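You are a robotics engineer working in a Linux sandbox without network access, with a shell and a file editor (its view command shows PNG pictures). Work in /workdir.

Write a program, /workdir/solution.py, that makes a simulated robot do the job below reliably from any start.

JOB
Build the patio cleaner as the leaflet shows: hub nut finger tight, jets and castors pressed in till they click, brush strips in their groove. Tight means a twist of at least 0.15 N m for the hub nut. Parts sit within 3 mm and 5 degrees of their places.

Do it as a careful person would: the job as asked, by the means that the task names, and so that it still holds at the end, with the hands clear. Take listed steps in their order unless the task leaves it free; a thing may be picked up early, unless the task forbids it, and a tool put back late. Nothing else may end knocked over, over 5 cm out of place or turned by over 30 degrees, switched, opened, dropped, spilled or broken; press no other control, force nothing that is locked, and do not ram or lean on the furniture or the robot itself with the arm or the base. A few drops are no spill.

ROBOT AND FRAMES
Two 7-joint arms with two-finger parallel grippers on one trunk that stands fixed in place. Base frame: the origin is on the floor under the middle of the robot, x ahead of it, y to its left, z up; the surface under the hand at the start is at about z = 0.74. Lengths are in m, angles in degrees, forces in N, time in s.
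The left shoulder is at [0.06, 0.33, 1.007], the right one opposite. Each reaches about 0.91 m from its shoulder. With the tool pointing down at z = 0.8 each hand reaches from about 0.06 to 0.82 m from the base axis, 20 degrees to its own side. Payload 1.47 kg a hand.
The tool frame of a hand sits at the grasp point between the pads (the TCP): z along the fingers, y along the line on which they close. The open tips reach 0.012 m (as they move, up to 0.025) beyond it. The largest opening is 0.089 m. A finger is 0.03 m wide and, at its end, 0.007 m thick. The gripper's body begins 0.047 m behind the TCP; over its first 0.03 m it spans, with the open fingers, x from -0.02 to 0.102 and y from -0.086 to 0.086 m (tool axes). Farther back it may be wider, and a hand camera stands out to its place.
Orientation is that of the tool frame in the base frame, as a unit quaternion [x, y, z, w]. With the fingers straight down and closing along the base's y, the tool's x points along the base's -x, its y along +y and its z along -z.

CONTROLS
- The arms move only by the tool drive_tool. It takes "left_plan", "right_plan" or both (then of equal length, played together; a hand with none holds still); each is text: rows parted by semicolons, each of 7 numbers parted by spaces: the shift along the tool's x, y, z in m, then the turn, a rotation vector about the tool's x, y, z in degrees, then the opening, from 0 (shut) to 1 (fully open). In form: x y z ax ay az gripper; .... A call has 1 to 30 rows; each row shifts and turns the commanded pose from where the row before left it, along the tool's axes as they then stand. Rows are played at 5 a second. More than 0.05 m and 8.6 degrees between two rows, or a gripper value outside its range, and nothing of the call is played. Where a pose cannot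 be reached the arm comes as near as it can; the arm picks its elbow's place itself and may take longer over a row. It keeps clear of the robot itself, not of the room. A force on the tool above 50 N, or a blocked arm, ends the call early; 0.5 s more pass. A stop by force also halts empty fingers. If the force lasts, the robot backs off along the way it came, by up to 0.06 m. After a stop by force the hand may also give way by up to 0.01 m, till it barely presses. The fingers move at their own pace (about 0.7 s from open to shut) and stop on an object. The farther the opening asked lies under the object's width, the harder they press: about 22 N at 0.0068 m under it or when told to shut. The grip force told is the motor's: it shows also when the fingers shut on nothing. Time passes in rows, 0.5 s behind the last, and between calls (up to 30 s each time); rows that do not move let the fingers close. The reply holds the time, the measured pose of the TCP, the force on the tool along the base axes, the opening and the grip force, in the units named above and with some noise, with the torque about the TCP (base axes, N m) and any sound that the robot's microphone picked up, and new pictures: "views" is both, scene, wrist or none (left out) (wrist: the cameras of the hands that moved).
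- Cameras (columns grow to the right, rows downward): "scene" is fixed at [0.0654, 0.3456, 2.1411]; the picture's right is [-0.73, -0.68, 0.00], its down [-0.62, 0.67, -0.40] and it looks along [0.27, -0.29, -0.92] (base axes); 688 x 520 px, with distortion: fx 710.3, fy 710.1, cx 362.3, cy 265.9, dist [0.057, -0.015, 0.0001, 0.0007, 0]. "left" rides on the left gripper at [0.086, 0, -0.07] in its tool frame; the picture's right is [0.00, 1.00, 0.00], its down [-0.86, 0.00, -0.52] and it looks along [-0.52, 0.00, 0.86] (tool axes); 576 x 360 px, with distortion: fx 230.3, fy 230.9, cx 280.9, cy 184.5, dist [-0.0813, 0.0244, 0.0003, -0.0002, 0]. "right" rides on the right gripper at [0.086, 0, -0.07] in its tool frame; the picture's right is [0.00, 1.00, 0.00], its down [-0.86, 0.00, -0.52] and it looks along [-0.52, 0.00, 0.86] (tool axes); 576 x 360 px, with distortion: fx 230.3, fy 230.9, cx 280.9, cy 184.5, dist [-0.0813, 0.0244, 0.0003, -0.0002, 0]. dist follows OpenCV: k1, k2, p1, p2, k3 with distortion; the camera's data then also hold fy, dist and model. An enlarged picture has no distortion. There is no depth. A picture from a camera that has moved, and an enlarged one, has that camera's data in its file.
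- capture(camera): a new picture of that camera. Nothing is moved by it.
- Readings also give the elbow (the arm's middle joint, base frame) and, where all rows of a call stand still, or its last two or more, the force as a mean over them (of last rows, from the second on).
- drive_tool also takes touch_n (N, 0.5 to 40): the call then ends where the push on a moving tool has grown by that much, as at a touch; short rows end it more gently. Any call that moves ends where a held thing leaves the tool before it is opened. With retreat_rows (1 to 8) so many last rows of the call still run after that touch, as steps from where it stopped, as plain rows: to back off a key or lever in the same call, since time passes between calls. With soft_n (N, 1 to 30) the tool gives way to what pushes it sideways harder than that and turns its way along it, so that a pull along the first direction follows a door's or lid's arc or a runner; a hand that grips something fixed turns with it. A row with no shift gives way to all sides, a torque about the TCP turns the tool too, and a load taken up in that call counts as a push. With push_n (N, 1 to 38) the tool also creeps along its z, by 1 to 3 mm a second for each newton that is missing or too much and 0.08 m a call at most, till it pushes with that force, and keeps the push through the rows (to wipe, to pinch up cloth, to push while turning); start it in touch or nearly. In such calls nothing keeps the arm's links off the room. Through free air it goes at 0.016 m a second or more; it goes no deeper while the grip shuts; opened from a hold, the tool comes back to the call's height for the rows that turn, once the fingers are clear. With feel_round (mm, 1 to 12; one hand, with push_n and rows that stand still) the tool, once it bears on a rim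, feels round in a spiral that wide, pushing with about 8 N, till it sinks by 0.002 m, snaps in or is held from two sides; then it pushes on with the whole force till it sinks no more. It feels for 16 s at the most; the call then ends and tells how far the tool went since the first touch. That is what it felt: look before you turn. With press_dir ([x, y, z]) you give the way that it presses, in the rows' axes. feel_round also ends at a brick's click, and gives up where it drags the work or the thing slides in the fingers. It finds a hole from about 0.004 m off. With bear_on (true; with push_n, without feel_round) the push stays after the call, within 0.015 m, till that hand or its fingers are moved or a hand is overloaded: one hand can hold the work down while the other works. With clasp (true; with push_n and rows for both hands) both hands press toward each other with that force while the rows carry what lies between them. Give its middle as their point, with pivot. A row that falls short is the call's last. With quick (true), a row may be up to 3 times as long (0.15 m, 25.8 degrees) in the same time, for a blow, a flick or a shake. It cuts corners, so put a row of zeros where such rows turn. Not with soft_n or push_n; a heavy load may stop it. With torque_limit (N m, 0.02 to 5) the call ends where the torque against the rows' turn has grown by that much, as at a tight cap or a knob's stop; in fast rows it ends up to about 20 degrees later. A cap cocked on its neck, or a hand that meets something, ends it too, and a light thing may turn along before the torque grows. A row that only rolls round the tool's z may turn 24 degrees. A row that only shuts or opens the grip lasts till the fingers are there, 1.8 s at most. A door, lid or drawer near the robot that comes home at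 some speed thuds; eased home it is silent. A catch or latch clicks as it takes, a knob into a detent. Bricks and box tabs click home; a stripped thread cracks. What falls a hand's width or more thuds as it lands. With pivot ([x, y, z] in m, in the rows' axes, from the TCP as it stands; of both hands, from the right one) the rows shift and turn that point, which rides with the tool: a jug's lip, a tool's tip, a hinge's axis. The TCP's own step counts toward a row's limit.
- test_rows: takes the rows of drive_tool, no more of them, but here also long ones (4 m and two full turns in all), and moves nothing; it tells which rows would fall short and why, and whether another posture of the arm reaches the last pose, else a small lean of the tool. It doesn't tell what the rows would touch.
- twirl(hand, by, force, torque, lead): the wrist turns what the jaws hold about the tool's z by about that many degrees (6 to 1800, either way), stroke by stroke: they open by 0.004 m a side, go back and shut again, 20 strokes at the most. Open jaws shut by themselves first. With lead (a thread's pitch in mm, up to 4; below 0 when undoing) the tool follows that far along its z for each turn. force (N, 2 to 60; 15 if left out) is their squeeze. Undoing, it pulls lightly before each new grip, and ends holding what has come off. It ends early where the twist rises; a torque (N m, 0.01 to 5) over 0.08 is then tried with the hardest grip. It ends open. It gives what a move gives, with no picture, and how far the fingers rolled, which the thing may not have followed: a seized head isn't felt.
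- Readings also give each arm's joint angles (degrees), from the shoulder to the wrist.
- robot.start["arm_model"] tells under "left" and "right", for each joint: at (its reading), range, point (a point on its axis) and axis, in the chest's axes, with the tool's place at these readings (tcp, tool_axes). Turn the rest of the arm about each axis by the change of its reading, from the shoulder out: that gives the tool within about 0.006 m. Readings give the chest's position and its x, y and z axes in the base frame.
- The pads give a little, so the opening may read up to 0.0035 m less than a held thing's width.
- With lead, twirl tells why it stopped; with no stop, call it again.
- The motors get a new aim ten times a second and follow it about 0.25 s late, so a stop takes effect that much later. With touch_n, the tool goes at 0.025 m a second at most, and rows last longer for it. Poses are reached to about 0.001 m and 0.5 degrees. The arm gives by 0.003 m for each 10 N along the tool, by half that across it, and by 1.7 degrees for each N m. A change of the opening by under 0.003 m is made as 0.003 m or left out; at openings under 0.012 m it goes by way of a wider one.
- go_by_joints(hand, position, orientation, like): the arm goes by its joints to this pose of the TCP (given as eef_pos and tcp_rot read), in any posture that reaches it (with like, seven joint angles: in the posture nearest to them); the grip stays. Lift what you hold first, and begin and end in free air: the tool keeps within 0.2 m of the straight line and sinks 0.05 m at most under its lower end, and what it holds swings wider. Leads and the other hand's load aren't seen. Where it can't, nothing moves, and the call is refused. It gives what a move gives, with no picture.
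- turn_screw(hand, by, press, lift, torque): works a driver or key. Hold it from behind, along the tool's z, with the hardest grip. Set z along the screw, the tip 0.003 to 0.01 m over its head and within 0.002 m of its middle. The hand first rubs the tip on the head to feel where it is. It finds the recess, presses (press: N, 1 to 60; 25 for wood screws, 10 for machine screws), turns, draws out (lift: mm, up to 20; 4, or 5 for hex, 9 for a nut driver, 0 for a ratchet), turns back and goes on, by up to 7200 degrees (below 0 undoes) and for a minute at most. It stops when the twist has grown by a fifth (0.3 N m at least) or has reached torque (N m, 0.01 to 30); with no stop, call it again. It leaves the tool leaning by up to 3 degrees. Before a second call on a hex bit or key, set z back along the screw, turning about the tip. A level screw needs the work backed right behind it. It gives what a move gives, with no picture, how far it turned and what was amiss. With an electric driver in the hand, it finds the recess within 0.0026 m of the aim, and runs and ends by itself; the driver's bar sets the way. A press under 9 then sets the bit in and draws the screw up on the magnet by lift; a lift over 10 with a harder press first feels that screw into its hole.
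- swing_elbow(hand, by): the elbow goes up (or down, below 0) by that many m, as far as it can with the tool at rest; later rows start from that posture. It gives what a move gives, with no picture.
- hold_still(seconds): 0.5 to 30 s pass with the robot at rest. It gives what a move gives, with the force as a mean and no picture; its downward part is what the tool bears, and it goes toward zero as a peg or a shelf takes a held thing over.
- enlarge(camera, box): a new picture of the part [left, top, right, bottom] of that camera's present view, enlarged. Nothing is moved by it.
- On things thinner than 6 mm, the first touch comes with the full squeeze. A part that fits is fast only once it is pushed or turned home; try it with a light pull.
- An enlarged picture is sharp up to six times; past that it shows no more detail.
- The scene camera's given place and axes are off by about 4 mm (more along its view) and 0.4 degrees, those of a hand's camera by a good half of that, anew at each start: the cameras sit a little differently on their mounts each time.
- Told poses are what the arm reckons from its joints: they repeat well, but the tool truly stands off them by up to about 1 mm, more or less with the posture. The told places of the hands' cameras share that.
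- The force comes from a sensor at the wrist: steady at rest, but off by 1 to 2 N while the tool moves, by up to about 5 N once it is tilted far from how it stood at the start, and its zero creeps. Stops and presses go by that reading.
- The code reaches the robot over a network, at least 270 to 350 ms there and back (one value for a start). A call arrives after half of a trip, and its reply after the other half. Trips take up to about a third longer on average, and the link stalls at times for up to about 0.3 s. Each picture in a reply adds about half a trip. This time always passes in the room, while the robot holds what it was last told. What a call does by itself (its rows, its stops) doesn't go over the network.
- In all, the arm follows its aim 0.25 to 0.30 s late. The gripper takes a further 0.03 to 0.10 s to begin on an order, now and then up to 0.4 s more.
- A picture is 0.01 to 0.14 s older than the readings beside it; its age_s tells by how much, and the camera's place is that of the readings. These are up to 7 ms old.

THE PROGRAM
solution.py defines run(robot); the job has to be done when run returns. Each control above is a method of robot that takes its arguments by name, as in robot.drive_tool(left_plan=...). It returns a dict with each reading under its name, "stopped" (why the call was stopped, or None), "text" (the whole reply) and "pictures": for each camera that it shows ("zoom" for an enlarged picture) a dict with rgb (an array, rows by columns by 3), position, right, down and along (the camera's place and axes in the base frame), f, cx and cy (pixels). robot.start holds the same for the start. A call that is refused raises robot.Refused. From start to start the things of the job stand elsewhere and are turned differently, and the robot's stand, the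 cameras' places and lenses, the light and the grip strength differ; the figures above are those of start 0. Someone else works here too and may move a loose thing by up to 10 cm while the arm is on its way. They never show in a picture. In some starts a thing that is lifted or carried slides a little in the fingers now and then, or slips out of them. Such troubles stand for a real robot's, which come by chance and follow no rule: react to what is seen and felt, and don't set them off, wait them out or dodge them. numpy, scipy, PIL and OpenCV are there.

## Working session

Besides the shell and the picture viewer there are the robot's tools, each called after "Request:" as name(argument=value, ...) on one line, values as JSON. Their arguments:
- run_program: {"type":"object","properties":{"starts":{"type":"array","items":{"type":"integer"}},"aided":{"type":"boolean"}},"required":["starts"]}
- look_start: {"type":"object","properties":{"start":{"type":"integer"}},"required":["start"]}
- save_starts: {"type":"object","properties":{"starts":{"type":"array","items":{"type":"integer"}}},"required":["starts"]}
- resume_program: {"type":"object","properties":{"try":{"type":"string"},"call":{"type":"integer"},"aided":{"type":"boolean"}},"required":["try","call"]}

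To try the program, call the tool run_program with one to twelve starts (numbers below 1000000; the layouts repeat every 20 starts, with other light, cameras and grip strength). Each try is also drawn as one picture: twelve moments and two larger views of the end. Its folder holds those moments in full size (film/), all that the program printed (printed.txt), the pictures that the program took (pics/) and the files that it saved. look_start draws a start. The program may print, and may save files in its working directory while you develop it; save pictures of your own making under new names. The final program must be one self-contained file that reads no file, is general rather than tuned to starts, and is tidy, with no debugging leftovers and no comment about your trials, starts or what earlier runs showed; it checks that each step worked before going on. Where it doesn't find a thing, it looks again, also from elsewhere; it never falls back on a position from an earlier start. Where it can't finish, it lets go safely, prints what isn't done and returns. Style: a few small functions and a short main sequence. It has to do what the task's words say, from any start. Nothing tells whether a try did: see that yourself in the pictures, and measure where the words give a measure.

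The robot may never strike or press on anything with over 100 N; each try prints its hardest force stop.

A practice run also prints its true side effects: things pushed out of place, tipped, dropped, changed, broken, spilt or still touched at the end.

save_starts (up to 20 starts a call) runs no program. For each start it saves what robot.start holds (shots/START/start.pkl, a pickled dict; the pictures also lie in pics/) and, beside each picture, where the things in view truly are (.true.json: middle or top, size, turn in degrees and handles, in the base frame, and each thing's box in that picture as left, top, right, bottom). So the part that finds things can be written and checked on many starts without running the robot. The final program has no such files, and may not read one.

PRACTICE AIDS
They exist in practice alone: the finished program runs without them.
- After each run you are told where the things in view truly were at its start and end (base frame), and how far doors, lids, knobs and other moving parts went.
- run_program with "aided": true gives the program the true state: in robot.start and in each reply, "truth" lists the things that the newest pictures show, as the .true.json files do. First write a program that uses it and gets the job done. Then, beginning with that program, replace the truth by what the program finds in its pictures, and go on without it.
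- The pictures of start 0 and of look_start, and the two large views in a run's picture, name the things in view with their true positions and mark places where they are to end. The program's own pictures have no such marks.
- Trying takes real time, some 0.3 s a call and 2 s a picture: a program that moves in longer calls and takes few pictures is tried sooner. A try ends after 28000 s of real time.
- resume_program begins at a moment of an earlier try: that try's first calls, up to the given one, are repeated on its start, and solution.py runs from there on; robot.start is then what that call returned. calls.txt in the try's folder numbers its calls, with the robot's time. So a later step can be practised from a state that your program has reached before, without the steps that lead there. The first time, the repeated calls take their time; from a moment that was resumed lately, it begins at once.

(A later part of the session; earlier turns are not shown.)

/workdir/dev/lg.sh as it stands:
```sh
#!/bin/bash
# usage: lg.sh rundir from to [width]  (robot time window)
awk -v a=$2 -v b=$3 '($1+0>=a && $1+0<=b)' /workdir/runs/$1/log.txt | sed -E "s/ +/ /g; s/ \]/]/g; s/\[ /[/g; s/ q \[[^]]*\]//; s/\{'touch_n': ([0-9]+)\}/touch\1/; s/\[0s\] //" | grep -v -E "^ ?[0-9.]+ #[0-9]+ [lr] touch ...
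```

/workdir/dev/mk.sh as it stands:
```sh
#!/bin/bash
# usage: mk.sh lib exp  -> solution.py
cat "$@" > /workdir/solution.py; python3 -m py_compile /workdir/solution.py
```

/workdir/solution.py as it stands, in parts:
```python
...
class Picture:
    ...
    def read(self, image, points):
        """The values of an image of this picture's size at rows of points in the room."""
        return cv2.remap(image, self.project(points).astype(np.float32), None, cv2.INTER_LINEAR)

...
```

```bash
cd /workdir; for s in 91 27; do grep -E "look_at_seat.*(sleeve|bar )" runs/041_start$s/log.txt | cut -c1-170; done; dev/lg.sh 041_start91 965 1070 190; echo; dev/lg.sh 041_start98 770 1000 170 | grep -v "#[0-9]* [lr] "
```

```text
 262.1 look_at_seat z35 #106 [3s] sleeve [545   0 775] err [-0.3 -0.4  0.1] tilt 0/0 yaw -30.4/179.0 q0.52 off [-0.4 -0.3  0.3] []
 317.4 look_at_seat z44 #134 [6s] bar [545   0 789] err [-0.2 -0.5  0.7] tilt 1/0 yaw -90.6/-90.0 q0.57 off [-0.4 -0.3  0.3] []
 728.4 look_at_seat z71 #263 [5s] jet [552  81 799] err [-0.3  0.3  0.6] tilt 0/0 yaw -95.3/151.0 q0.71 off [ 0.3 -0.3  0.8] ['bar -91.2']
 827.4 look_at_seat z81 #306 [5s] jet [538 -84 798] err [-0.3  0.3  0.2] tilt 0/0 yaw -95.4/-109.0 q0.74 off [0.2 0.6 0.6] ['bar -91.3']
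 271.6 look_at_seat z35 #108 [3s] sleeve [544  50 775] err [-1.   0.1  0.1] tilt 1/0 yaw 165.2/31.0 q0.48 off [-0.1  0.1 -0.2] []
 332.5 look_at_seat z44 #136 [7s] bar [544  50 788] err [-0.7 -0.5  0.3] tilt 1/0 yaw 90.1/-90.0 q0.57 off [-0.2 -0.3 -0.2] []
 806.6 look_at_seat z75 #274 [5s] jet [544 134 798] err [0.1 1.1 0.5] tilt 0/0 yaw -179.6/-77.0 q0.65 off [-0.2 -0.1  0.9] ['bar 89.9']
 904.0 look_at_seat z85 #320 [5s] jet [542 -32 798] err [-1.5 -0.3 -0.3] tilt 1/0 yaw 179.7/-81.0 q0.72 off [0.  0.4 0.3] ['bar 89.6']
 973.3 pick z94 #373 ok w25.5 fit q0.67 d [0.1 0.4 0.5 -0.1 0.3 0.5]
 979.6 measure_held z95 #375 castor [633 -101 828] err [-0.6 0.5 -0.7] tilt 1/0 yaw 41.9/120.0 q0.71 slide [-0.2 -0.1 -0.9 -0. -0.7 -0.1]
 979.6 follow_deck z96 #376 False deck [544 -1 779] err [0.4 -0.1 0.2] tilt 0/0 yaw -3.3/-93.0
 986.7 follow_deck z97 #378 [3s] True deck [544 -1 779] err [0.5 0.1 -0.] tilt 0/0 yaw -3.5/-93.0
 994.1 measure_held z98 #380 castor [634 -103 827] err [0.8 -1.3 0.] tilt 0/1 yaw 176.4/-105.0 q0.70 slide [0. -0.1 -0.2 0.1 0. 0.2]
 994.1 follow_deck z99 #381 True deck [545 -1 780] err [0.9 0.4 0.6] tilt 0/0 yaw -3.5/-93.0
1001.6 measure_held z100 #384 castor [455 101 829] err [1.3 -0.7 0.6] tilt 0/1 yaw -138.7/-60.0 q0.70 slide [-0. 0.1 -0.1 -0.1 -0.3 -0.2]
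1001.6 follow_deck z101 #385 False deck [545 -1 780] err [0.9 0.4 0.6] tilt 0/0 yaw -3.5/-93.0
1007.5 measure_held z102 #388 castor [635 -101 828] err [0.4 -1.2 0.3] tilt 0/1 yaw -153.3/-75.0 q0.69 slide [-0.1 -0. 0.1 0. -0. 0.]
1007.5 follow_deck z103 #389 True deck [545 -1 779] err [0.7 0.5 0.2] tilt 0/0 yaw -3.5/-93.0
1007.5 line_up z103 #389 [7s] r [643 -119 817] lean 61 cam+61 roll 96
1013.0 lower_in z103 #391 True off [0. 0. 0.]
1013.0 measure_held z104 #392 castor [636 -103 803] err [0.7 -1.2 0.7] tilt 2/1 yaw -153.3/-75.0 q0.71 slide [0.3 -0. -1.1 0. -1.6 0.1]
1031.2 #399 r touch3 [635.6 -102.4 845.5] w0.0 F [-0.7 0.1 0.7] ['touched']
1033.5 #400 r {'push_n': 14} [636.7 -101.8 844.7] w0.0 F [-1.7 0.1 14.7] []
1035.7 #401 r {'push_n': 19} [635.7 -102.7 844.] w0.0 F [-3.9 -1.3 20.7] ['heard: snap']
1036.8 press_home z104 #402 True
1051.8 follow_deck z108 #413 [5s] True deck [545 0 779] err [0.6 1.1 -0.1] tilt 0/0 yaw -3.3/-93.0
1051.8 look_at_seat z108 #413 [5s] castor [635 -102 799] err [0.1 -0.8 -0.4] tilt 0/0 yaw -48.3/-75.0 q0.64 off [-0. -0.3 0.7] []
1051.8 install z108 #413 [18s] ======== castor True
1067.3 inspect z110 #417 [6s] NONE for castor [865. -261. 748.] q0.41

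 785.9 inspect z73 #259 [1s] jet [652 -316 750] err [0.3 1.2 0.6] tilt 93/93 yaw -98.1/171.0 q0.66
 785.9 choose_way z73 #259 [1s] NONE
 799.2 inspect z75 #263 [2s] castor [662 -288 753] err [-0.2 1.9 0.2] tilt 90/90 yaw -58.9/-59.0 q0.62
 799.2 choose_way z75 #264 [1s] c31.0 r [660 -282 776] lean 18 cam+10 roll 28 w26+10 in hand [-10. -0. 21.9] RELAY r [453 309 776] lean 18 cam+10 roll 33
 815.4 pick z76 #272 ok w25.6 fit q0.64 d [-0.3 0. 0. -0.1 0.2 0.3]
 837.8 lay_down z76 #282 [1s] castor [458.8 314. 752.6] tilt 90 r [446 305 854] lean 18 cam+10 roll 33
 851.8 inspect z78 #287 [1s] jet [652 -316 749] err [0.2 0.9 -0.1] tilt 93/93 yaw -98.7/171.0 q0.60
 851.8 choose_way z78 #288 [1s] c44.4 r [653 -310 773] lean 18 cam-10 roll 170 w18+10 in hand [10. 0. 24.] RELAY r [350 -330 784] lean 18 cam-10 roll 61
 865.2 pick z79 #292 FAILED w31.6 fit q0.13 d [0.1 -0.2 0. 0. 0. 0.2]
 879.8 scan z81 #297 [7s] cas(458,314)1.00 str(459,140)0.64 str(617,181)0.64 str(520,139)0.57 str(396,139)0.51 jet(645,-238)0.50 cas(532,-457)0.48 cas(512,-259)0.47 cas(6
 893.6 inspect z83 #301 [1s] jet [646 -237 749] err [0. 1.3 -0.] tilt 93/93 yaw 176.1/-5.0 q0.66
 893.6 choose_way z83 #302 [2s] c43.3 r [653 -232 772] lean 15 cam+0 roll 76 w18+10 in hand [-0. 0. 24.] RELAY r [352 -325 782] lean 15 cam+0 roll 58
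 911.1 pick z84 #310 ok w17.6 fit q0.70 d [0.7 -0.6 -0. 0. -0. -0.4]
 924.9 lay_down z84 #315 [1s] jet [343.8 -328.1 759.] tilt 93 r [358 -329 862] lean 15 cam-0 roll 59
 939.8 inspect z86 #320 [1s] jet [345 -327 759] err [0.6 0. 0.1] tilt 93/93 yaw 150.2/-31.0 q0.68
 949.3 choose_way z86 #323 [2s] c17.6 l [352 -313 781] lean 50 cam+50 roll -54 w18+10 in hand [-10. 0. 22.]
 955.2 follow_deck z87 #325 [2s] True deck [497 -102 779] err [0.9 -0.3 0.2] tilt 0/0 yaw 1.2/-89.0
 973.9 pick z88 #333 ok w17.6 fit q0.68 d [0.2 -0.4 -0.1 -0.1 0. -0.4]
 981.8 REFUSED go_by_joints it found no way there; nothing moved
 999.6 measure_held z89 #342 jet [493 -186 825] err [0.4 0.4 0.8] tilt 1/2 yaw 73.6/-96.0 q0.73 slide [1.1 0.2 -1.5 0.2 -2.2 -0.4]
 999.6 line_up z89 #342 [1s] l [476 -180 818] lean 39 cam-39 roll -147
```

```bash
cd /workdir; cat src/b_shapes.py; sed -n 1,75p src/c_sight.py
```

```text
# ---------------------------------------------------------------- shapes of the parts

class Piece:
    """A turned body, given by rows of (height, bore radius, outer radius), over an arc about the y axis."""

    def __init__(self, colour, rows, place=np.eye(4), arc=360):
        self.colour, self.rows, self.place, self.arc = colour, np.array(rows, float), place, np.radians(arc)
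        self.outline = self.rows[:, [2, 0]]
        self.section = np.vstack([self.outline, self.rows[::-1, [1, 0]]])
        self.sides = [(a, b) for a, b in zip(self.section, np.roll(self.section, 1, 0))
                      if length(a - b) and a[0] + b[0]]

    def circle(self, radius, height, pitch):
        angles = spread(-self.arc / 2 * radius, self.arc / 2 * radius, pitch) / max(radius, 1e-6)
        out = np.c_[np.sin(angles), np.cos(angles), 0 * angles]
        return radius * out + height * UP, np.cross(UP, out)

    def line(self, a, b, angle, pitch):
        ends = [[r * np.sin(angle), r * np.cos(angle), z] for r, z in (a, b)]
        points = spread(*ends, pitch)
        return points, np.tile(unit(np.subtract(*ends)), (len(points), 1))

    def edges(self, eye, pitch):
        """Points on the creases and on the limbs as seen from the eye, and their directions."""
        eye = apply(inverse(self.place), eye)
        curves = [self.circle(r, z, pitch) for r, z in np.unique(self.section, axis=0) if r > 0]
        for a, b in zip(self.outline, self.outline[1:]):
            cosine = (a[0] + (b[0] - a[0]) / (b[1] - a[1]) * (eye[2] - a[1])) / (length(eye[:2]) + 1e-9)
            if abs(cosine) < 1 and self.arc > 6:
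                curves += [self.line(a, b, np.arctan2(*eye[:2]) + s * np.arccos(cosine), pitch) for s in (1, -1)]
        if self.arc < 6 and len(self.outline) > 1:
            curves += [self.line(a, b, s * self.arc / 2, pitch) for s in (1, -1) for a, b in self.sides]
        points, directions = map(np.vstack, zip(*curves))
        return apply(self.place, points), directions @ self.place[:3, :3].T

    def skin(self, pitch):
        """Points all over the surface, and their normals."""
        points, normals = [], []
        for a, b in self.sides:
            rise, run = unit(a - b)[::-1]
            for radius, height in spread(a, b, pitch):
                circle, directions = self.circle(radius, height, pitch)
                points.append(circle)
                normals.append(rise * np.cross(directions, UP) - run * UP)
        return apply(self.place, np.vstack(points)), np.vstack(normals) @ self.place[:3, :3].T

    def holds(self, points, margin=0.1):
        x, y, z = np.moveaxis(apply(inverse(self.place), points), -1, 0)
        heights, bores, radii = self.rows.T
        radius = np.hypot(x, y)
        return ((z > heights[0] + margin) & (z < heights[-1] - margin) & (np.abs(np.arctan2(x, y)) <= self.arc / 2)
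                & (radius > np.interp(z, heights, bores) + margin) & (radius < np.interp(z, heights, radii) - margin))


class Shape:
    """A rigid thing made of pieces. The gain makes up for edges that are faint by nature."""

    def __init__(self, pitch, *pieces, gain=1):
        self.pitch, self.pieces, self.gain = pitch, pieces, gain
        self.cloud = np.vstack([piece.skin(2.5)[0] for piece in pieces])
        self.paints = [(piece.colour, *piece.skin(2 * pitch)) for piece in pieces if piece.colour]

    def seen(self, points, eye):
        rays = points[:, None] + unit(eye - points)[:, None] * np.geomspace(0.4, 36, 14)[:, None]
        return ~np.any([piece.holds(rays).any(1) for piece in self.pieces], 0)

    def edges(self, eye):
        points, directions = map(np.vstack, zip(*[piece.edges(eye, self.pitch) for piece in self.pieces]))
        seen = self.seen(points, eye)
        return points[seen], directions[seen]


def face(bore, radius, height, place=np.eye(4), arc=360, colour=None):
    return Piece(colour, [(height, bore, radius)], place, arc)


def ring(bore, radius, height, inner, outer, place=np.eye(4), colour=None):
    """A ring with chamfers of these sizes on its inner and outer edges."""
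    ends, depth = (bore + inner, radius - outer), max(inner, outer)
    return Piece(colour, [(0, *ends), (depth, bore, radius), (height - depth, bore, radius), (height, *ends)], place)


def rule(x, y, yaw, size, breadth):
    """A straight line on the leaflet."""
    place = SLOPE @ shift(x, y, 0) @ turn('z', yaw) @ turn('y', 90)
    return Piece(None, [(0, 0, breadth / 2), (size, 0, breadth / 2)], place)


SLOPE = turn('y', -63)
LEAFLET_PRINT = Shape(4, face(0, 34, 0, SLOPE @ shift(47.5, -102, 0)),
                      rule(96, -203, 90, 406, 1.6), rule(7, 0, 0, 89, 1.6),
                      rule(0, -210, 90, 420, 0.2), rule(0, -210, 0, 130, 0.2), rule(0, 210, 0, 130, 0.2))
LUGS = [turn('z', angle) @ shift(136, 0, 0) for angle in (45, -45, 135, -135)]
DECK = Shape(3, face(0, 90.9, 5.5), face(17.2, 19.5, 13.7), face(103.7, 106.6, 41.2), face(115.1, 119.1, 41.2),
             *[face(0, 12, 41.2, lug @ turn('z', -90), 180) for lug in LUGS],
             *[face(0, 5.1, 40.8, lug) for lug in LUGS])
SOCKETS = [shift(x, 0, 15.6) for x in (83.1, -83.1)]
SHAPES = {
    'bearing': Shape(1.5, ring(6.2, 16, 10.2, 1, 0.8), face(9, 13.5, 10.2, colour='blue')),
    'sleeve': Shape(1.2, ring(6.2, 11.1, 10.2, 0.8, 0.6), face(7, 10.5, 10.2, colour='white')),
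    'bar': Shape(1.5, ring(6.2, 14.6, 15.6, 0.8, 0.6),
                 Piece(None, [(-76, 0, 4.8), (76, 0, 4.8)], shift(0, 0, 7.3) @ turn('y', 90)),
                 *[ring(4.6, 8.6, 14, 0.9, 0.5, socket @ shift(0, 0, -14)) for socket in SOCKETS],
                 *[face(5.5, 8.1, 0, socket, colour='shiny') for socket in SOCKETS], gain=1.3),
    'nut': Shape(1.5, ring(5.35, 13.9, 10.5, 0.3, 0.6, shift(0, 0, 2.4), 'brass'),
                 face(5.65, 13.3, 12.9, colour='brass'),
                 Piece(None, [(0, 6.2, 8.5), (0.85, 5.35, 9), (2.4, 5.35, 9)])),
    'jet': Shape(1, Piece('red', [(0, 0, 9), (11.6, 0, 8.45), (13, 0, 6.9)]), face(0, 3.5, 13.2),
                 Piece('brass', [(-10.3, 0, 3.3), (-9.1, 0, 4.5), (0, 0, 4.5)])),
    'castor': Shape(1.5, Piece('black', [(0, 0, 12.6), (17.8, 0, 12.6), (21, 0, 10.5)]),
                    Piece(None, [(21, 0, 9), (26.5, 0, 3.5)]),
                    Piece(None, [(-15.1, 0, 3.6), (-13.6, 0, 5), (0, 0, 5)])),
    'strip': Shape(2.5, Piece('grey', [(12.5, 108.7, 113.3), (31, 108, 114)], shift(0, -111, 0), 78),
                   Piece('brass', [(0, 107.2, 114.8), (12.5, 107.2, 114.8)], shift(0, -111, 0), 78.8)),
}


# ---------------------------------------------------------------- fitting shapes to pictures

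MOUNT = frame(origin=(85.7, 0, -69.9)) @ turn('y', -31.15) @ turn('z', 90)
TRIALS = np.random.default_rng(0).normal(size=(100, 6)).repeat(2, 0) * np.tile([[1], [-1]], (100, 1))


def ramp(values, low, high):
    return np.clip((values - low) / (high - low), 0, 1)


class Picture:
    """An enlarged picture of a hand's camera, with the poses of that camera and of the tool."""

    def __init__(self, data, mount=MOUNT, grey=None):
        axes = Rotation.from_matrix(np.array([data['right'], data['down'], data['along']]).T).as_matrix()
        self.tool = frame(axes, 1000 * np.array(data['position'])) @ inverse(MOUNT)
        self.camera = self.tool @ mount
        self.eye = self.camera[:3, 3]
        self.focal, self.centre = data['f'], np.array([data['cx'], data['cy']])
        sharp, soft = (cv2.GaussianBlur(data['rgb'].astype(np.float32), (0, 0), blur) + 12 for blur in (1, 5))
        self.slope = [cv2.Sobel(sharp, -1, dx, 1 - dx) / 8 / soft for dx in (1, 0)]
        self.log = np.log(sharp)
        red, light, blue = np.moveaxis(self.log - (np.log(140) if grey is None else grey), -1, 0).astype(np.float32)
        red, blue = red - light, blue - light
        plain = ramp(red, -0.22, -0.1) * ramp(red, 0.4, 0.25) * ramp(blue, -0.35, -0.2) * ramp(blue, 0.2, 0.1)
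        self.density = self.focal / (self.eye[2] - BOARD)
        lighter = light - cv2.blur(light, (int(50 * self.density),) * 2)
        glare = ramp(sharp[..., :2].min(-1), 250, 262)
        self.colours = {'red': ramp(red, 0.3, 0.55), 'dark': -light,
                        'blue': ramp(blue, 0.12, 0.25) * ramp(red, -0.4, -0.28),
                        'brass': np.maximum(ramp(blue, -0.25, -0.42), 0.7 * glare),
                        'black': plain * ramp(light, -0.45, -0.8),
                        'grey': plain * ramp(np.minimum(lighter, light + 0.6), -0.05, -0.2),
                        'white': plain * ramp(lighter, 0.08, 0.25)}
        self.colours['shiny'] = np.maximum(self.colours['brass'], 0.8 * ramp(light, 0.2, 0.35))

    def from_tool(self):
        """The same picture with the tool's frame in place of the base's."""
        other = copy.copy(self)
        other.camera = inverse(self.tool) @ self.camera
        other.eye = other.camera[:3, 3]
        return other

    def project(self, points, camera=None):
        local = apply(inverse(self.camera if camera is None else camera), points)
        return self.focal / local[..., 2:] * local[..., :2] + self.centre

    def onto(self, pixels, height):
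        """Where the rays through these pixels reach a height."""
        rays = (np.asarray(pixels) - self.centre) / self.focal @ self.camera[:3, :2].T + self.camera[:3, 2]
        return self.eye + rays * (height - self.eye[2]) / rays[..., 2:]

    def shows(self, points):
        pixels = self.project(points)
        return np.all((pixels > 2) & (pixels < np.array(self.log.shape[1::-1]) - 3), -1)

    def read(self, image, points):
        """The values of an image of this picture's size at rows of points in the room."""
        return cv2.remap(image, self.project(points).astype(np.float32), None, cv2.INTER_LINEAR)

    def blot(self, points, names):
        """Clears these colours where the points of a known thing cover the picture."""
        pixels = self.project(points[self.shows(points)]).round().astype(int)
        covered = np.zeros(self.log.shape[:2], np.uint8)
        covered[pixels[:, 1], pixels[:, 0]] = 1
        covered = cv2.dilate(covered, np.ones((int(4 * self.density) | 1,) * 2))
        for name in names:
            self.colours[name][covered > 0] = 0

    def contrast(self, pixels, normals):
        """How clear an edge (0 to 1) runs across each normal at its row of pixels."""
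        across, down = (cv2.remap(slope, pixels.astype(np.float32), None, cv2.INTER_LINEAR) for slope in self.slope)
        nx, ny = normals[:, 0, None, None], normals[:, 1, None, None]
        strength = np.maximum(length(across * nx + down * ny) - 0.7 * length(across * ny - down * nx), 0)
```

```bash
cd /workdir; dev/mk.sh src/[a-g]_*.py; wc solution.py; python3 -m pyflakes solution.py 2>&1 | head; python3 -m pycodestyle --max-line-length=120 solution.py 2>&1 | head; grep -n -E "open\(|pickle|truth|print\(|TODO|debug" solution.py; python3 - <<'E'
import ast,re
s=open('/workdir/solution.py').read(); t=ast.parse(s)
names=[n.name for n in ast.walk(t) if isinstance(n,(ast.FunctionDef,ast.ClassDef))]
names+=[x.id for n in t.body if isinstance(n,ast.Assign) for tg in n.targets for x in ast.walk(tg) if isinstance(x,ast.Name)]
print('unused:',[n for n in names if len(re.findall(r'\b'+n+r'\b',s))<2])
print(sorted([(n.end_lineno-n.lineno+1,n.name) for n in ast.walk(t) if isinstance(n,ast.FunctionDef)])[-8:], len([n for n in ast.walk(t) if isinstance(n,ast.FunctionDef)]))
E
```

```text
 1727 10943 86313 solution.py
python3.13: No module named pyflakes
python3.13: No module named pycodestyle
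489:    def is_open(self, points):
626:    return places[world.is_open(places)], common[nearby > 0.1][world.is_open(places)]
1137:        astray = 50 * ~world.is_open(apply(ahead, [(far + 30, 0, 0)]))
1723:        return print('Not done: anything, as the deck and the leaflet were not found.')
1725:        print('Not done:', ', '.join(f'{world.lacks(kind)} x {kind}' for kind in COUNTS if world.lacks(kind)))
unused: []
[(19, 'fit'), (20, 'hand_over'), (22, '__init__'), (23, 'lay_downs'), (23, 'pick'), (24, 'handle'), (25, 'line_up'), (33, 'find_parts')] 183
```

```bash
cd /workdir; sed -i "s/Not done: anything, as the deck and the leaflet were not found./Not done: the whole job, as the deck and the leaflet were not found./" src/g_job.py; dev/mk.sh src/[a-g]_*.py; tail -14 solution.py; cp solution.py solution_final_a.py; md5sum solution.py; ls runs/041_start82 | grep -v -E "pkl$"; ls runs/041_start82/film | head -30; df -h /workdir | tail -1
```

```text
    return False


def run(robot):
    left, right = hands = Hand(robot, 'left'), Hand(robot, 'right')
    left.other, right.other = right, left
    right.unwind(right.rest)
    world = find_workplace(left)
    if world is None:
        return print('Not done: the whole job, as the deck and the leaflet were not found.')
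    if not all(install(hands, world, kind) for kind in COUNTS for _ in range(COUNTS[kind])):
        print('Not done:', ', '.join(f'{world.lacks(kind)} x {kind}' for kind in COUNTS if world.lacks(kind)))
    for hand in hands:
        park(hand, world)
b2c9ce1b8b9371c6f89582c7aae76888  solution.py
calls.txt
film
film.png
log.txt
pics
printed.txt
solution.py
00_0s.png
01_40s.png
02_104s.png
03_159s.png
04_233s.png
05_326s.png
06_615s.png
07_856s.png
08_1062s.png
09_1247s.png
10_1550s.png
11_1658s.png
/dev/vda        252G   20G   62G  25% /
```

Request:
run_program(starts=[100,101,102,103,104,105,106,107,108,109,110,111])

```text
start 100: the program ran to its end; ended at 1621 s after 669 calls; force stops 0; side effects: none; picture: runs/042_start100/film.png
truly, at the start (base frame, m): ball bearing middle [0.372, -0.223, 0.755], turned -14.0 degrees; nylon sleeve middle [0.566, -0.342, 0.755], turned -17.0 degrees; spray bar middle [0.487, -0.333, 0.758], turned 108.0 degrees; brush strip middle [0.388, 0.204, 0.766], turned 104.0 degrees; brush strip middle [0.469, 0.266, 0.766], turned 75.0 degrees; brush strip middle [0.557, 0.19, 0.766], turned -90.0 degrees; brush strip middle [0.656, 0.255, 0.766], turned 122.0 degrees; hub nut middle [0.402, -0.397, 0.757], turned 25.0 degrees; water jet middle [0.669, -0.203, 0.759], turned 21.0 degrees; water jet middle [0.409, -0.335, 0.759], turned -157.0 degrees; ball castor middle [0.551, -0.21, 0.764], turned 177.0 degrees; ball castor middle [0.664, -0.285, 0.764], turned -65.0 degrees; ball castor middle [0.568, -0.396, 0.764], turned -39.0 degrees; ball castor middle [0.692, -0.42, 0.753], turned -32.0 degrees; cleaner deck middle [0.545, -0.05, 0.779], turned -90.0 degrees; cleaner job board middle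 [0.525, -0.05, 0.754], turned -90.0 degrees
truly, at the end (base frame, m): ball bearing middle [0.545, -0.05, 0.765], turned -1.0 degrees; nylon sleeve middle [0.545, -0.051, 0.775], turned 70.0 degrees; spray bar middle [0.545, -0.051, 0.788], turned -92.0 degrees; brush strip middle [0.447, -0.047, 0.8], turned 88.0 degrees; brush strip middle [0.547, 0.048, 0.8], turned -1.0 degrees; brush strip middle [0.644, -0.053, 0.8], turned -91.0 degrees; brush strip middle [0.542, -0.149, 0.8], turned 178.0 degrees; hub nut middle [0.545, -0.05, 0.804], turned 71.0 degrees; water jet middle [0.543, -0.134, 0.798], turned 157.0 degrees; water jet middle [0.547, 0.032, 0.798], turned -81.0 degrees; ball castor middle [0.644, 0.043, 0.799], turned 76.0 degrees; ball castor middle [0.446, -0.144, 0.799], turned -89.0 degrees; ball castor middle [0.638, -0.149, 0.799], turned -108.0 degrees; ball castor middle [0.451, 0.048, 0.799], turned 152.0 degrees

start 101: the program ran to its end; ended at 1826 s after 734 calls; force stops 0; side effects: none; picture: runs/042_start101/film.png
truly, at the start (base frame, m): ball bearing middle [0.265, -0.143, 0.753], turned -127.0 degrees; nylon sleeve middle [0.425, -0.312, 0.755], turned -25.0 degrees; spray bar middle [0.377, -0.25, 0.758], turned -90.0 degrees; brush strip middle [0.314, 0.272, 0.766], turned 104.0 degrees; brush strip middle [0.391, 0.25, 0.766], turned 87.0 degrees; brush strip middle [0.456, 0.258, 0.766], turned -81.0 degrees; brush strip middle [0.555, 0.252, 0.766], turned 53.0 degrees; hub nut middle [0.323, -0.339, 0.757], turned 49.0 degrees; water jet middle [0.597, 0.074, 0.749], turned 71.0 degrees; water jet middle [0.484, -0.282, 0.759], turned 168.0 degrees; ball castor middle [0.6, -0.18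, 0.753], turned -64.0 degrees; ball castor middle [0.523, -0.217, 0.774], turned -90.0 degrees; ball castor middle [0.57, -0.243, 0.764], turned 10.0 degrees; ball castor middle [0.56, -0.314, 0.764], turned -48.0 degrees; cleaner deck middle [0.445, 0.0, 0.779], turned -90.0 degrees; cleaner job board middle [0.425, 0.0, 0.754], turned -90.0 degrees
truly, at the end (base frame, m): ball bearing middle [0.442, -0.002, 0.765], turned -97.0 degrees; nylon sleeve middle [0.442, -0.002, 0.775], turned -35.0 degrees; spray bar middle [0.443, -0.002, 0.788], turned -100.0 degrees; brush strip middle [0.431, -0.1, 0.8], turned 173.0 degrees; brush strip middle [0.456, 0.096, 0.8], turned -7.0 degrees; brush strip middle [0.345, 0.009, 0.8], turned 83.0 degrees; brush strip middle [0.541, -0.015, 0.8], turned -97.0 degrees; hub nut middle [0.443, -0.002, 0.804], turned 81.0 degrees; water jet middle [0.456, 0.08, 0.798], turned -152.0 degrees; water jet middle [0.429, -0.084, 0.798], turned 40.0 degrees; ball castor middle [0.359, 0.105, 0.799], turned 162.0 degrees; ball castor middle [0.526, -0.11, 0.799], turned -72.0 degrees; ball castor middle [0.335, -0.086, 0.799], turned -110.0 degrees; ball castor middle [0.55, 0.081, 0.799], turned 42.0 degrees

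start 102: the program ran to its end; ended at 1590 s after 649 calls; force stops 0; side effects: none; picture: runs/042_start102/film.png
truly, at the start (base frame, m): ball bearing middle [0.266, -0.238, 0.754], turned 106.0 degrees; nylon sleeve middle [0.32, -0.27, 0.755], turned -90.0 degrees; spray bar middle [0.382, -0.319, 0.758], turned 80.0 degrees; brush strip middle [0.323, 0.228, 0.766], turned -85.0 degrees; brush strip middle [0.395, 0.19, 0.766], turned -90.0 degrees; brush strip middle [0.467, 0.226, 0.766], turned 93.0 degrees; brush strip middle [0.552, 0.247, 0.766], turned -71.0 degrees; hub nut middle [0.292, -0.384, 0.757], turned -113.0 degrees; water jet middle [0.447, -0.255, 0.764], turned -90.0 degrees; water jet middle [0.563, -0.309, 0.759], turned -155.0 degrees; ball castor middle [0.604, -0.224, 0.753], turned -62.0 degrees; ball castor middle [0.479, -0.217, 0.764], turned -123.0 degrees; ball castor middle [0.45, -0.403, 0.764], turned 86.0 degrees; ball castor middle [0.509, -0.41, 0.763], turned 158.0 degrees; cleaner deck middle [0.445, -0.05, 0.779], turned -90.0 degrees; cleaner job board middle [0.425, -0.05, 0.754], turned -90.0 degrees
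truly, at the end (base frame, m): ball bearing middle [0.443, -0.051, 0.765], turned 153.0 degrees; nylon sleeve middle [0.443, -0.051, 0.775], turned -63.0 degrees; spray bar middle [0.443, -0.051, 0.788], turned 90.0 degrees; brush strip middle [0.439, 0.047, 0.8], turned 3.0 degrees; brush strip middle [0.345, -0.055, 0.8], turned 92.0 degrees; brush strip middle [0.448, -0.15, 0.8], turned -178.0 degrees; brush strip middle [0.542, -0.047, 0.8], turned -88.0 degrees; hub nut middle [0.443, -0.051, 0.804], turned -48.0 degrees; water jet middle [0.443, 0.032, 0.798], turned -41.0 degrees; water jet middle [0.444, -0.134, 0.798], turned -85.0 degrees; ball castor middle [0.543, -0.143, 0.799], turned 143.0 degrees; ball castor middle [0.343, 0.041, 0.799], turned 3.0 degrees; ball castor middle [0.536, 0.049, 0.799], turned 63.0 degrees; ball castor middle [0.351, -0.151, 0.799], turned -117.0 degrees

start 103: the program ran to its end; ended at 1729 s after 694 calls; force stops 0; side effects: none; picture: runs/042_start103/film.png
truly, at the start (base frame, m): ball bearing middle [0.423, -0.171, 0.755], turned -124.0 degrees; nylon sleeve middle [0.447, -0.084, 0.755], turned -97.0 degrees; spray bar middle [0.527, -0.25, 0.758], turned -90.0 degrees; brush strip middle [0.461, 0.261, 0.766], turned 77.0 degrees; brush strip middle [0.545, 0.24, 0.766], turned -90.0 degrees; brush strip middle [0.621, 0.265, 0.766], turned 93.0 degrees; brush strip middle [0.695, 0.269, 0.766], turned -99.0 degrees; hub nut middle [0.459, -0.356, 0.757], turned -10.0 degrees; water jet middle [0.597, -0.205, 0.764], turned -90.0 degrees; water jet middle [0.678, -0.358, 0.759], turned 16.0 degrees; ball castor middle [0.722, -0.165, 0.763], turned 51.0 degrees; ball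 castor middle [0.632, -0.145, 0.764], turned 1.0 degrees; ball castor middle [0.57, -0.252, 0.765], turned 165.0 degrees; ball castor middle [0.595, -0.344, 0.764], turned 34.0 degrees; cleaner deck middle [0.595, 0.0, 0.779], turned -90.0 degrees; cleaner job board middle [0.575, 0.0, 0.754], turned -90.0 degrees
truly, at the end (base frame, m): ball bearing middle [0.595, 0.0, 0.765], turned -122.0 degrees; nylon sleeve middle [0.595, 0.0, 0.775], turned -80.0 degrees; spray bar middle [0.595, 0.0, 0.788], turned -91.0 degrees; brush strip middle [0.694, 0.003, 0.8], turned -88.0 degrees; brush strip middle [0.592, 0.098, 0.8], turned 2.0 degrees; brush strip middle [0.597, -0.099, 0.8], turned -179.0 degrees; brush strip middle [0.497, -0.002, 0.8], turned 91.0 degrees; hub nut middle [0.595, 0.0, 0.804], turned 23.0 degrees; water jet middle [0.593, -0.083, 0.798], turned -93.0 degrees; water jet middle [0.597, 0.083, 0.798], turned -153.0 degrees; ball castor middle [0.496, 0.093, 0.799], turned 80.0 degrees; ball castor middle [0.694, -0.094, 0.799], turned -76.0 degrees; ball castor middle [0.501, -0.099, 0.799], turned -76.0 degrees; ball castor middle [0.688, 0.099, 0.799], turned 58.0 degrees

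start 104: the program ran to its end; ended at 1877 s after 770 calls; force stops 0; side effects: none; picture: runs/042_start104/film.png
truly, at the start (base frame, m): ball bearing middle [0.345, -0.057, 0.755], turned 35.0 degrees; nylon sleeve middle [0.343, 0.05, 0.755], turned 132.0 degrees; spray bar middle [0.383, -0.242, 0.758], turned 168.0 degrees; brush strip middle [0.383, 0.34, 0.766], turned -90.0 degrees; brush strip middle [0.445, 0.34, 0.766], turned -90.0 degrees; brush strip middle [0.507, 0.34, 0.766], turned -90.0 degrees; brush strip middle [0.6, 0.375, 0.766], turned 46.0 degrees; hub nut middle [0.392, -0.143, 0.757], turned 108.0 degrees; water jet middle [0.605, -0.042, 0.759], turned 40.0 degrees; water jet middle [0.504, -0.291, 0.749], turned -41.0 degrees; ball castor middle [0.627, -0.084, 0.764], turned -178.0 degrees; ball castor middle [0.638, -0.03, 0.754], turned -50.0 degrees; ball castor middle [0.535, -0.205, 0.764], turned 159.0 degrees; ball castor middle [0.658, -0.204, 0.753], turned 81.0 degrees; cleaner deck middle [0.495, 0.1, 0.779], turned -90.0 degrees; cleaner job board middle [0.475, 0.1, 0.754], turned -90.0 degrees
truly, at the end (base frame, m): ball bearing middle [0.49, 0.104, 0.765], turned -17.0 degrees; nylon sleeve middle [0.49, 0.104, 0.775], turned 132.0 degrees; spray bar middle [0.49, 0.104, 0.788], turned -92.0 degrees; brush strip middle [0.589, 0.102, 0.8], turned -91.0 degrees; brush strip middle [0.492, 0.202, 0.8], turned -1.0 degrees; brush strip middle [0.391, 0.105, 0.8], turned 89.0 degrees; brush strip middle [0.488, 0.005, 0.8], turned 178.0 degrees; hub nut middle [0.49, 0.104, 0.804], turned 122.0 degrees; water jet middle [0.494, 0.187, 0.798], turned -28.0 degrees; water jet middle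 [0.486, 0.021, 0.798], turned -84.0 degrees; ball castor middle [0.396, 0.202, 0.799], turned 72.0 degrees; ball castor middle [0.391, 0.01, 0.799], turned -64.0 degrees; ball castor middle [0.584, 0.005, 0.799], turned -142.0 degrees; ball castor middle [0.588, 0.198, 0.799], turned -175.0 degrees

start 105: the program ran to its end; ended at 1663 s after 698 calls; force stops 0; side effects: none; picture: runs/042_start105/film.png
truly, at the start (base frame, m): ball bearing middle [0.423, -0.237, 0.755], turned -62.0 degrees; nylon sleeve middle [0.48, -0.323, 0.755], turned -85.0 degrees; spray bar middle [0.527, -0.3, 0.758], turned -90.0 degrees; brush strip middle [0.498, 0.242, 0.766], turned -93.0 degrees; brush strip middle [0.423, 0.241, 0.763], turned 109.0 degrees; brush strip middle [0.579, 0.192, 0.766], turned 101.0 degrees; brush strip middle [0.723, 0.22, 0.764], turned 27.0 degrees; hub nut middle [0.469, -0.368, 0.757], turned -139.0 degrees; water jet middle [0.77, -0.27, 0.749], turned -57.0 degrees; water jet middle [0.637, -0.332, 0.759], turned -26.0 degrees; ball castor middle [0.636, -0.211, 0.763], turned -60.0 degrees; ball castor middle [0.673, -0.267, 0.774], turned -90.0 degrees; ball castor middle [0.779, -0.327, 0.753], turned 180.0 degrees; ball castor middle [0.591, -0.35, 0.764], turned 75.0 degrees; cleaner deck middle [0.595, -0.05, 0.779], turned -90.0 degrees; cleaner job board middle [0.575, -0.05, 0.754], turned -90.0 degrees
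truly, at the end (base frame, m): ball bearing middle [0.595, -0.047, 0.765], turned -78.0 degrees; nylon sleeve middle [0.595, -0.048, 0.775], turned -116.0 degrees; spray bar middle [0.595, -0.048, 0.788], turned -89.0 degrees; brush strip middle [0.594, 0.051, 0.8], turned 1.0 degrees; brush strip middle [0.595, -0.146, 0.8], turned -180.0 degrees; brush strip middle [0.497, -0.048, 0.8], turned 90.0 degrees; brush strip middle [0.694, -0.048, 0.8], turned -90.0 degrees; hub nut middle [0.595, -0.048, 0.804], turned -92.0 degrees; water jet middle [0.593, 0.035, 0.798], turned 104.0 degrees; water jet middle [0.597, -0.131, 0.798], turned 59.0 degrees; ball castor middle [0.691, 0.049, 0.799], turned 100.0 degrees; ball castor middle [0.499, -0.144, 0.799], turned -76.0 degrees; ball castor middle [0.499, 0.048, 0.799], turned 10.0 degrees; ball castor middle [0.692, -0.143, 0.799], turned -127.0 degrees

start 106: the program ran to its end; ended at 1723 s after 681 calls; force stops 0; side effects: none; picture: runs/042_start106/film.png
truly, at the start (base frame, m): ball bearing middle [0.312, -0.204, 0.752], turned -156.0 degrees; nylon sleeve middle [0.528, -0.268, 0.755], turned 23.0 degrees; spray bar middle [0.427, -0.25, 0.758], turned -90.0 degrees; brush strip middle [0.336, 0.274, 0.766], turned 74.0 degrees; brush strip middle [0.445, 0.24, 0.766], turned -90.0 degrees; brush strip middle [0.507, 0.24, 0.766], turned -90.0 degrees; brush strip middle [0.594, 0.282, 0.766], turned 95.0 degrees; hub nut middle [0.37, -0.25, 0.757], turned -76.0 degrees; water jet middle [0.624, -0.165, 0.759], turned 87.0 degrees; water jet middle [0.352, -0.045, 0.759], turned -84.0 degrees; ball castor middle [0.534, -0.169, 0.764], turned -176.0 degrees; ball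 castor middle [0.647, -0.226, 0.753], turned -179.0 degrees; ball castor middle [0.617, -0.342, 0.764], turned -64.0 degrees; ball castor middle [0.344, -0.33, 0.763], turned -130.0 degrees; cleaner deck middle [0.495, 0.0, 0.779], turned -90.0 degrees; cleaner job board middle [0.475, 0.0, 0.754], turned -90.0 degrees
truly, at the end (base frame, m): ball bearing middle [0.494, 0.0, 0.765], turned 178.0 degrees; nylon sleeve middle [0.494, 0.001, 0.775], turned 48.0 degrees; spray bar middle [0.494, 0.001, 0.788], turned -96.0 degrees; brush strip middle [0.593, -0.008, 0.8], turned -95.0 degrees; brush strip middle [0.485, -0.098, 0.8], turned 174.0 degrees; brush strip middle [0.502, 0.099, 0.8], turned -5.0 degrees; brush strip middle [0.397, 0.009, 0.8], turned 85.0 degrees; hub nut middle [0.494, 0.001, 0.804], turned -66.0 degrees; water jet middle [0.503, 0.083, 0.798], turned -84.0 degrees; water jet middle [0.486, -0.082, 0.798], turned 96.0 degrees; ball castor middle [0.598, 0.088, 0.799], turned 82.0 degrees; ball castor middle [0.39, -0.087, 0.799], turned -107.0 degrees; ball castor middle [0.407, 0.105, 0.799], turned -161.0 degrees; ball castor middle [0.582, -0.104, 0.799], turned -109.0 degrees

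start 107: the program ran to its end; ended at 1690 s after 701 calls; force stops 0; side effects: none; picture: runs/042_start107/film.png
truly, at the start (base frame, m): ball bearing middle [0.42, -0.115, 0.755], turned -90.0 degrees; nylon sleeve middle [0.439, -0.271, 0.755], turned -1.0 degrees; spray bar middle [0.477, -0.2, 0.758], turned -90.0 degrees; brush strip middle [0.389, 0.3, 0.764], turned 124.0 degrees; brush strip middle [0.495, 0.29, 0.766], turned -90.0 degrees; brush strip middle [0.557, 0.29, 0.766], turned -90.0 degrees; brush strip middle [0.618, 0.369, 0.766], turned 95.0 degrees; hub nut middle [0.39, -0.166, 0.757], turned 53.0 degrees; water jet middle [0.67, -0.134, 0.759], turned 42.0 degrees; water jet middle [0.538, -0.24, 0.759], turned -163.0 degrees; ball castor middle [0.704, -0.001, 0.753], turned -7.0 degrees; ball castor middle [0.518, -0.108, 0.764], turned 177.0 degrees; ball castor middle [0.667, -0.203, 0.763], turned -152.0 degrees; ball castor middle [0.669, -0.282, 0.763], turned -176.0 degrees; cleaner deck middle [0.545, 0.05, 0.779], turned -90.0 degrees; cleaner job board middle [0.525, 0.05, 0.754], turned -90.0 degrees
truly, at the end (base frame, m): ball bearing middle [0.543, 0.052, 0.765], turned -79.0 degrees; nylon sleeve middle [0.542, 0.052, 0.775], turned 5.0 degrees; spray bar middle [0.543, 0.053, 0.788], turned -93.0 degrees; brush strip middle [0.54, -0.047, 0.8], turned 179.0 degrees; brush strip middle [0.545, 0.151, 0.8], turned -2.0 degrees; brush strip middle [0.641, 0.049, 0.8], turned -92.0 degrees; brush strip middle [0.444, 0.056, 0.8], turned 88.0 degrees; hub nut middle [0.543, 0.052, 0.804], turned 74.0 degrees; water jet middle [0.539, -0.03, 0.798], turned 97.0 degrees; water jet middle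 [0.546, 0.135, 0.798], turned -80.0 degrees; ball castor middle [0.45, 0.152, 0.799], turned -128.0 degrees; ball castor middle [0.443, -0.041, 0.799], turned -30.0 degrees; ball castor middle [0.642, 0.145, 0.799], turned 64.0 degrees; ball castor middle [0.636, -0.047, 0.799], turned -107.0 degrees

start 108: the program ran to its end; ended at 2057 s after 819 calls; force stops 0; side effects: none; picture: runs/042_start108/film.png
truly, at the start (base frame, m): ball bearing middle [0.315, -0.284, 0.753], turned -30.0 degrees; nylon sleeve middle [0.517, -0.409, 0.755], turned 83.0 degrees; spray bar middle [0.427, -0.35, 0.758], turned -90.0 degrees; brush strip middle [0.386, 0.174, 0.766], turned -93.0 degrees; brush strip middle [0.445, 0.14, 0.766], turned -90.0 degrees; brush strip middle [0.507, 0.14, 0.766], turned -90.0 degrees; brush strip middle [0.619, 0.209, 0.764], turned -178.0 degrees; hub nut middle [0.363, -0.416, 0.757], turned 113.0 degrees; water jet middle [0.652, -0.19, 0.749], turned -26.0 degrees; water jet middle [0.468, -0.366, 0.759], turned -33.0 degrees; ball castor middle [0.468, -0.295, 0.765], turned -157.0 degrees; ball castor middle [0.524, -0.265, 0.764], turned -90.0 degrees; ball castor middle [0.604, -0.354, 0.763], turned 180.0 degrees; ball castor middle [0.563, -0.5, 0.753], turned -84.0 degrees; cleaner deck middle [0.495, -0.1, 0.779], turned -90.0 degrees; cleaner job board middle [0.475, -0.1, 0.754], turned -90.0 degrees
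truly, at the end (base frame, m): ball bearing middle [0.495, -0.101, 0.765], turned -158.0 degrees; nylon sleeve middle [0.495, -0.101, 0.775], turned -155.0 degrees; spray bar middle [0.495, -0.101, 0.788], turned 89.0 degrees; brush strip middle [0.494, -0.003, 0.8], turned 1.0 degrees; brush strip middle [0.594, -0.101, 0.8], turned -89.0 degrees; brush strip middle [0.397, -0.103, 0.8], turned 90.0 degrees; brush strip middle [0.496, -0.2, 0.8], turned -180.0 degrees; hub nut middle [0.495, -0.101, 0.804], turned 163.0 degrees; water jet middle [0.496, -0.018, 0.798], turned 162.0 degrees; water jet middle [0.495, -0.184, 0.798], turned 43.0 degrees; ball castor middle [0.591, -0.004, 0.799], turned 82.0 degrees; ball castor middle [0.398, -0.006, 0.799], turned 171.0 degrees; ball castor middle [0.4, -0.198, 0.799], turned -41.0 degrees; ball castor middle [0.592, -0.196, 0.799], turned 118.0 degrees

start 109: the program ran to its end; ended at 1768 s after 724 calls; force stops 0; side effects: none; picture: runs/042_start109/film.png
truly, at the start (base frame, m): ball bearing middle [0.327, -0.01, 0.755], turned 31.0 degrees; nylon sleeve middle [0.338, -0.149, 0.755], turned 141.0 degrees; spray bar middle [0.427, -0.15, 0.758], turned -90.0 degrees; brush strip middle [0.384, 0.34, 0.766], turned -90.0 degrees; brush strip middle [0.446, 0.34, 0.766], turned -90.0 degrees; brush strip middle [0.507, 0.368, 0.766], turned 89.0 degrees; brush strip middle [0.605, 0.398, 0.766], turned -43.0 degrees; hub nut middle [0.342, 0.078, 0.757], turned 90.0 degrees; water jet middle [0.649, 0.009, 0.749], turned -160.0 degrees; water jet middle [0.535, -0.163, 0.759], turned 131.0 degrees; ball castor middle [0.493, -0.065, 0.764], turned -33.0 degrees; ball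 castor middle [0.669, -0.112, 0.753], turned 7.0 degrees; ball castor middle [0.374, -0.215, 0.764], turned 7.0 degrees; ball castor middle [0.537, -0.219, 0.764], turned 158.0 degrees; cleaner deck middle [0.495, 0.1, 0.779], turned -90.0 degrees; cleaner job board middle [0.475, 0.1, 0.754], turned -90.0 degrees
truly, at the end (base frame, m): ball bearing middle [0.492, 0.102, 0.765], turned 33.0 degrees; nylon sleeve middle [0.491, 0.102, 0.775], turned 147.0 degrees; spray bar middle [0.491, 0.102, 0.788], turned -104.0 degrees; brush strip middle [0.506, 0.2, 0.8], turned -9.0 degrees; brush strip middle [0.394, 0.118, 0.8], turned 81.0 degrees; brush strip middle [0.477, 0.004, 0.8], turned 171.0 degrees; brush strip middle [0.589, 0.087, 0.8], turned -99.0 degrees; hub nut middle [0.491, 0.102, 0.804], turned 67.0 degrees; water jet middle [0.511, 0.182, 0.798], turned 26.0 degrees; water jet middle [0.471, 0.021, 0.798], turned -77.0 degrees; ball castor middle [0.601, 0.182, 0.799], turned 44.0 degrees; ball castor middle [0.381, 0.022, 0.799], turned 30.0 degrees; ball castor middle [0.412, 0.212, 0.799], turned -72.0 degrees; ball castor middle [0.571, -0.008, 0.799], turned -127.0 degrees

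start 110: the program ran to its end; ended at 1564 s after 628 calls; force stops 0; side effects: none; picture: runs/042_start110/film.png
truly, at the start (base frame, m): ball bearing middle [0.411, -0.154, 0.755], turned -176.0 degrees; nylon sleeve middle [0.505, -0.301, 0.755], turned 77.0 degrees; spray bar middle [0.388, -0.349, 0.758], turned 177.0 degrees; brush strip middle [0.383, 0.24, 0.766], turned -90.0 degrees; brush strip middle [0.445, 0.24, 0.766], turned -90.0 degrees; brush strip middle [0.507, 0.24, 0.766], turned -90.0 degrees; brush strip middle [0.598, 0.281, 0.766], turned 100.0 degrees; hub nut middle [0.512, -0.348, 0.757], turned 174.0 degrees; water jet middle [0.497, -0.171, 0.759], turned 125.0 degrees; water jet middle [0.364, -0.221, 0.759], turned -173.0 degrees; ball castor middle [0.639, -0.18, 0.754], turned -2.0 degrees; ball castor middle [0.573, -0.217, 0.774], turned -90.0 degrees; ball castor middle [0.599, -0.385, 0.753], turned -78.0 degrees; ball castor middle [0.446, -0.245, 0.764], turned 67.0 degrees; cleaner deck middle [0.495, 0.0, 0.779], turned -90.0 degrees; cleaner job board middle [0.475, 0.0, 0.754], turned -90.0 degrees
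truly, at the end (base frame, m): ball bearing middle [0.494, 0.0, 0.765], turned -166.0 degrees; nylon sleeve middle [0.494, 0.001, 0.775], turned 34.0 degrees; spray bar middle [0.494, 0.001, 0.788], turned -91.0 degrees; brush strip middle [0.495, -0.098, 0.8], turned -180.0 degrees; brush strip middle [0.593, 0.001, 0.8], turned -90.0 degrees; brush strip middle [0.493, 0.099, 0.8], turned 1.0 degrees; brush strip middle [0.395, 0.0, 0.8], turned 90.0 degrees; hub nut middle [0.494, 0.0, 0.804], turned -138.0 degrees; water jet middle [0.495, 0.084, 0.798], turned -177.0 degrees; water jet middle [0.493, -0.082, 0.798], turned -78.0 degrees; ball castor middle [0.399, -0.096, 0.799], turned 116.0 degrees; ball castor middle [0.591, -0.095, 0.799], turned -72.0 degrees; ball castor middle [0.59, 0.097, 0.799], turned -37.0 degrees; ball castor middle [0.397, 0.096, 0.799], turned -167.0 degrees

start 111: the program ran to its end; ended at 1639 s after 677 calls; force stops 0; side effects: none; picture: runs/042_start111/film.png
truly, at the start (base frame, m): ball bearing middle [0.396, -0.173, 0.755], turned 64.0 degrees; nylon sleeve middle [0.543, -0.311, 0.755], turned -149.0 degrees; spray bar middle [0.477, -0.25, 0.758], turned -90.0 degrees; brush strip middle [0.433, 0.24, 0.766], turned -90.0 degrees; brush strip middle [0.477, 0.282, 0.766], turned 90.0 degrees; brush strip middle [0.557, 0.24, 0.766], turned -90.0 degrees; brush strip middle [0.61, 0.285, 0.766], turned 88.0 degrees; hub nut middle [0.395, -0.326, 0.757], turned 29.0 degrees; water jet middle [0.689, 0.019, 0.749], turned -155.0 degrees; water jet middle [0.382, -0.003, 0.759], turned 179.0 degrees; ball castor middle [0.735, -0.163, 0.753], turned 141.0 degrees; ball castor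 middle [0.673, -0.171, 0.764], turned -93.0 degrees; ball castor middle [0.391, -0.223, 0.763], turned 101.0 degrees; ball castor middle [0.802, -0.285, 0.753], turned 5.0 degrees; cleaner deck middle [0.545, 0.0, 0.779], turned -90.0 degrees; cleaner job board middle [0.525, 0.0, 0.754], turned -90.0 degrees
truly, at the end (base frame, m): ball bearing middle [0.546, 0.0, 0.765], turned 53.0 degrees; nylon sleeve middle [0.546, 0.0, 0.775], turned 179.0 degrees; spray bar middle [0.545, 0.0, 0.788], turned -93.0 degrees; brush strip middle [0.546, -0.098, 0.8], turned 180.0 degrees; brush strip middle [0.546, 0.099, 0.8], turned 0.0 degrees; brush strip middle [0.644, 0.001, 0.8], turned -89.0 degrees; brush strip middle [0.447, 0.0, 0.8], turned 90.0 degrees; hub nut middle [0.546, 0.0, 0.804], turned 40.0 degrees; water jet middle [0.55, 0.083, 0.798], turned -154.0 degrees; water jet middle [0.541, -0.082, 0.798], turned -25.0 degrees; ball castor middle [0.449, 0.096, 0.799], turned 135.0 degrees; ball castor middle [0.641, 0.097, 0.799], turned 69.0 degrees; ball castor middle [0.642, -0.095, 0.799], turned -101.0 degrees; ball castor middle [0.45, -0.097, 0.799], turned 4.0 degrees
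```

```bash
cd /workdir; cat runs/042_start*/printed.txt | head; ls runs/042_start100; ls runs/042_start100/pics | head -5; head -c 1500 runs/042_start100/calls.txt; echo; grep -n -i -E "twirl" runs/042_start100/calls.txt | cut -c1-300; grep -c -i snap runs/042_start*/calls.txt
```

```text
calls.txt
film
film.png
pics
printed.txt
solution.py
000_left.json
000_left.png
000_right.json
000_right.png
000_scene.json
1 3.5 s go_by_joints
2 7.8 s go_by_joints
3 8.2 s enlarge
4 15.6 s drive_tool
5 15.9 s enlarge
6 21.7 s drive_tool
7 22.1 s enlarge
8 27.9 s drive_tool
9 28.2 s enlarge
10 34.0 s drive_tool
11 34.3 s enlarge
12 36.9 s drive_tool
13 40.1 s drive_tool
14 40.4 s enlarge
15 47.8 s drive_tool
16 48.2 s enlarge
17 53.1 s drive_tool
18 53.5 s enlarge
19 62.4 s drive_tool
20 62.8 s enlarge
21 68.5 s drive_tool
22 68.8 s enlarge
23 74.4 s drive_tool
24 74.8 s enlarge
25 84.2 s drive_tool
26 86.5 s swing_elbow
27 87.8 s go_by_joints
28 92.2 s drive_tool
29 93.5 s drive_tool
30 94.7 s drive_tool
31 96.0 s drive_tool
32 97.2 s drive_tool
33 97.5 s enlarge
34 103.2 s drive_tool
35 103.5 s enlarge
36 109.1 s drive_tool
37 109.4 s enlarge
38 111.0 s drive_tool
39 116.6 s drive_tool
40 117.0 s enlarge
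41 126.2 s drive_tool
42 126.6 s enlarge
43 134.6 s drive_tool
44 134.9 s enlarge
45 146.8 s drive_tool
46 147.2 s enlarge
47 152.0 s drive_tool
48 152.4 s enlarge
49 154.5 s test_rows
50 155.9 s drive_tool
51 159.1 s drive_tool
52 159.4 s enlarge
53 160.9 s drive_tool
54 162.0 s drive_tool
55 164.3 s drive_tool
56 165.7 s drive_tool
57 167.2 s drive_tool
58 170.4 s drive_tool
59 170.8 s enlarge
60 171.9 s enlarge
61 173.7 s drive_tool
62 179.4 s drive_tool
63 180.7 s drive_tool
64 182.4 s drive_tool
65 183.4 s drive_tool
66 184.9 s drive_tool
67 188.0 s drive_tool
68 188.3 s enlarge
69 188.9 s enlarge
70 194.7 s drive_tool
71 195.1 s enlarge
72 195.6 s enlarge
73 203.8 s drive_tool
74 204.1 s 
166:166 426.6 s twirl
167:167 475.7 s twirl
168:168 524.2 s twirl
169:169 537.8 s twirl
runs/042_start100/calls.txt:0
runs/042_start101/calls.txt:0
runs/042_start102/calls.txt:0
runs/042_start103/calls.txt:0
runs/042_start104/calls.txt:0
runs/042_start105/calls.txt:0
runs/042_start106/calls.txt:0
runs/042_start107/calls.txt:0
runs/042_start108/calls.txt:0
runs/042_start109/calls.txt:0
runs/042_start110/calls.txt:0
runs/042_start111/calls.txt:0
```

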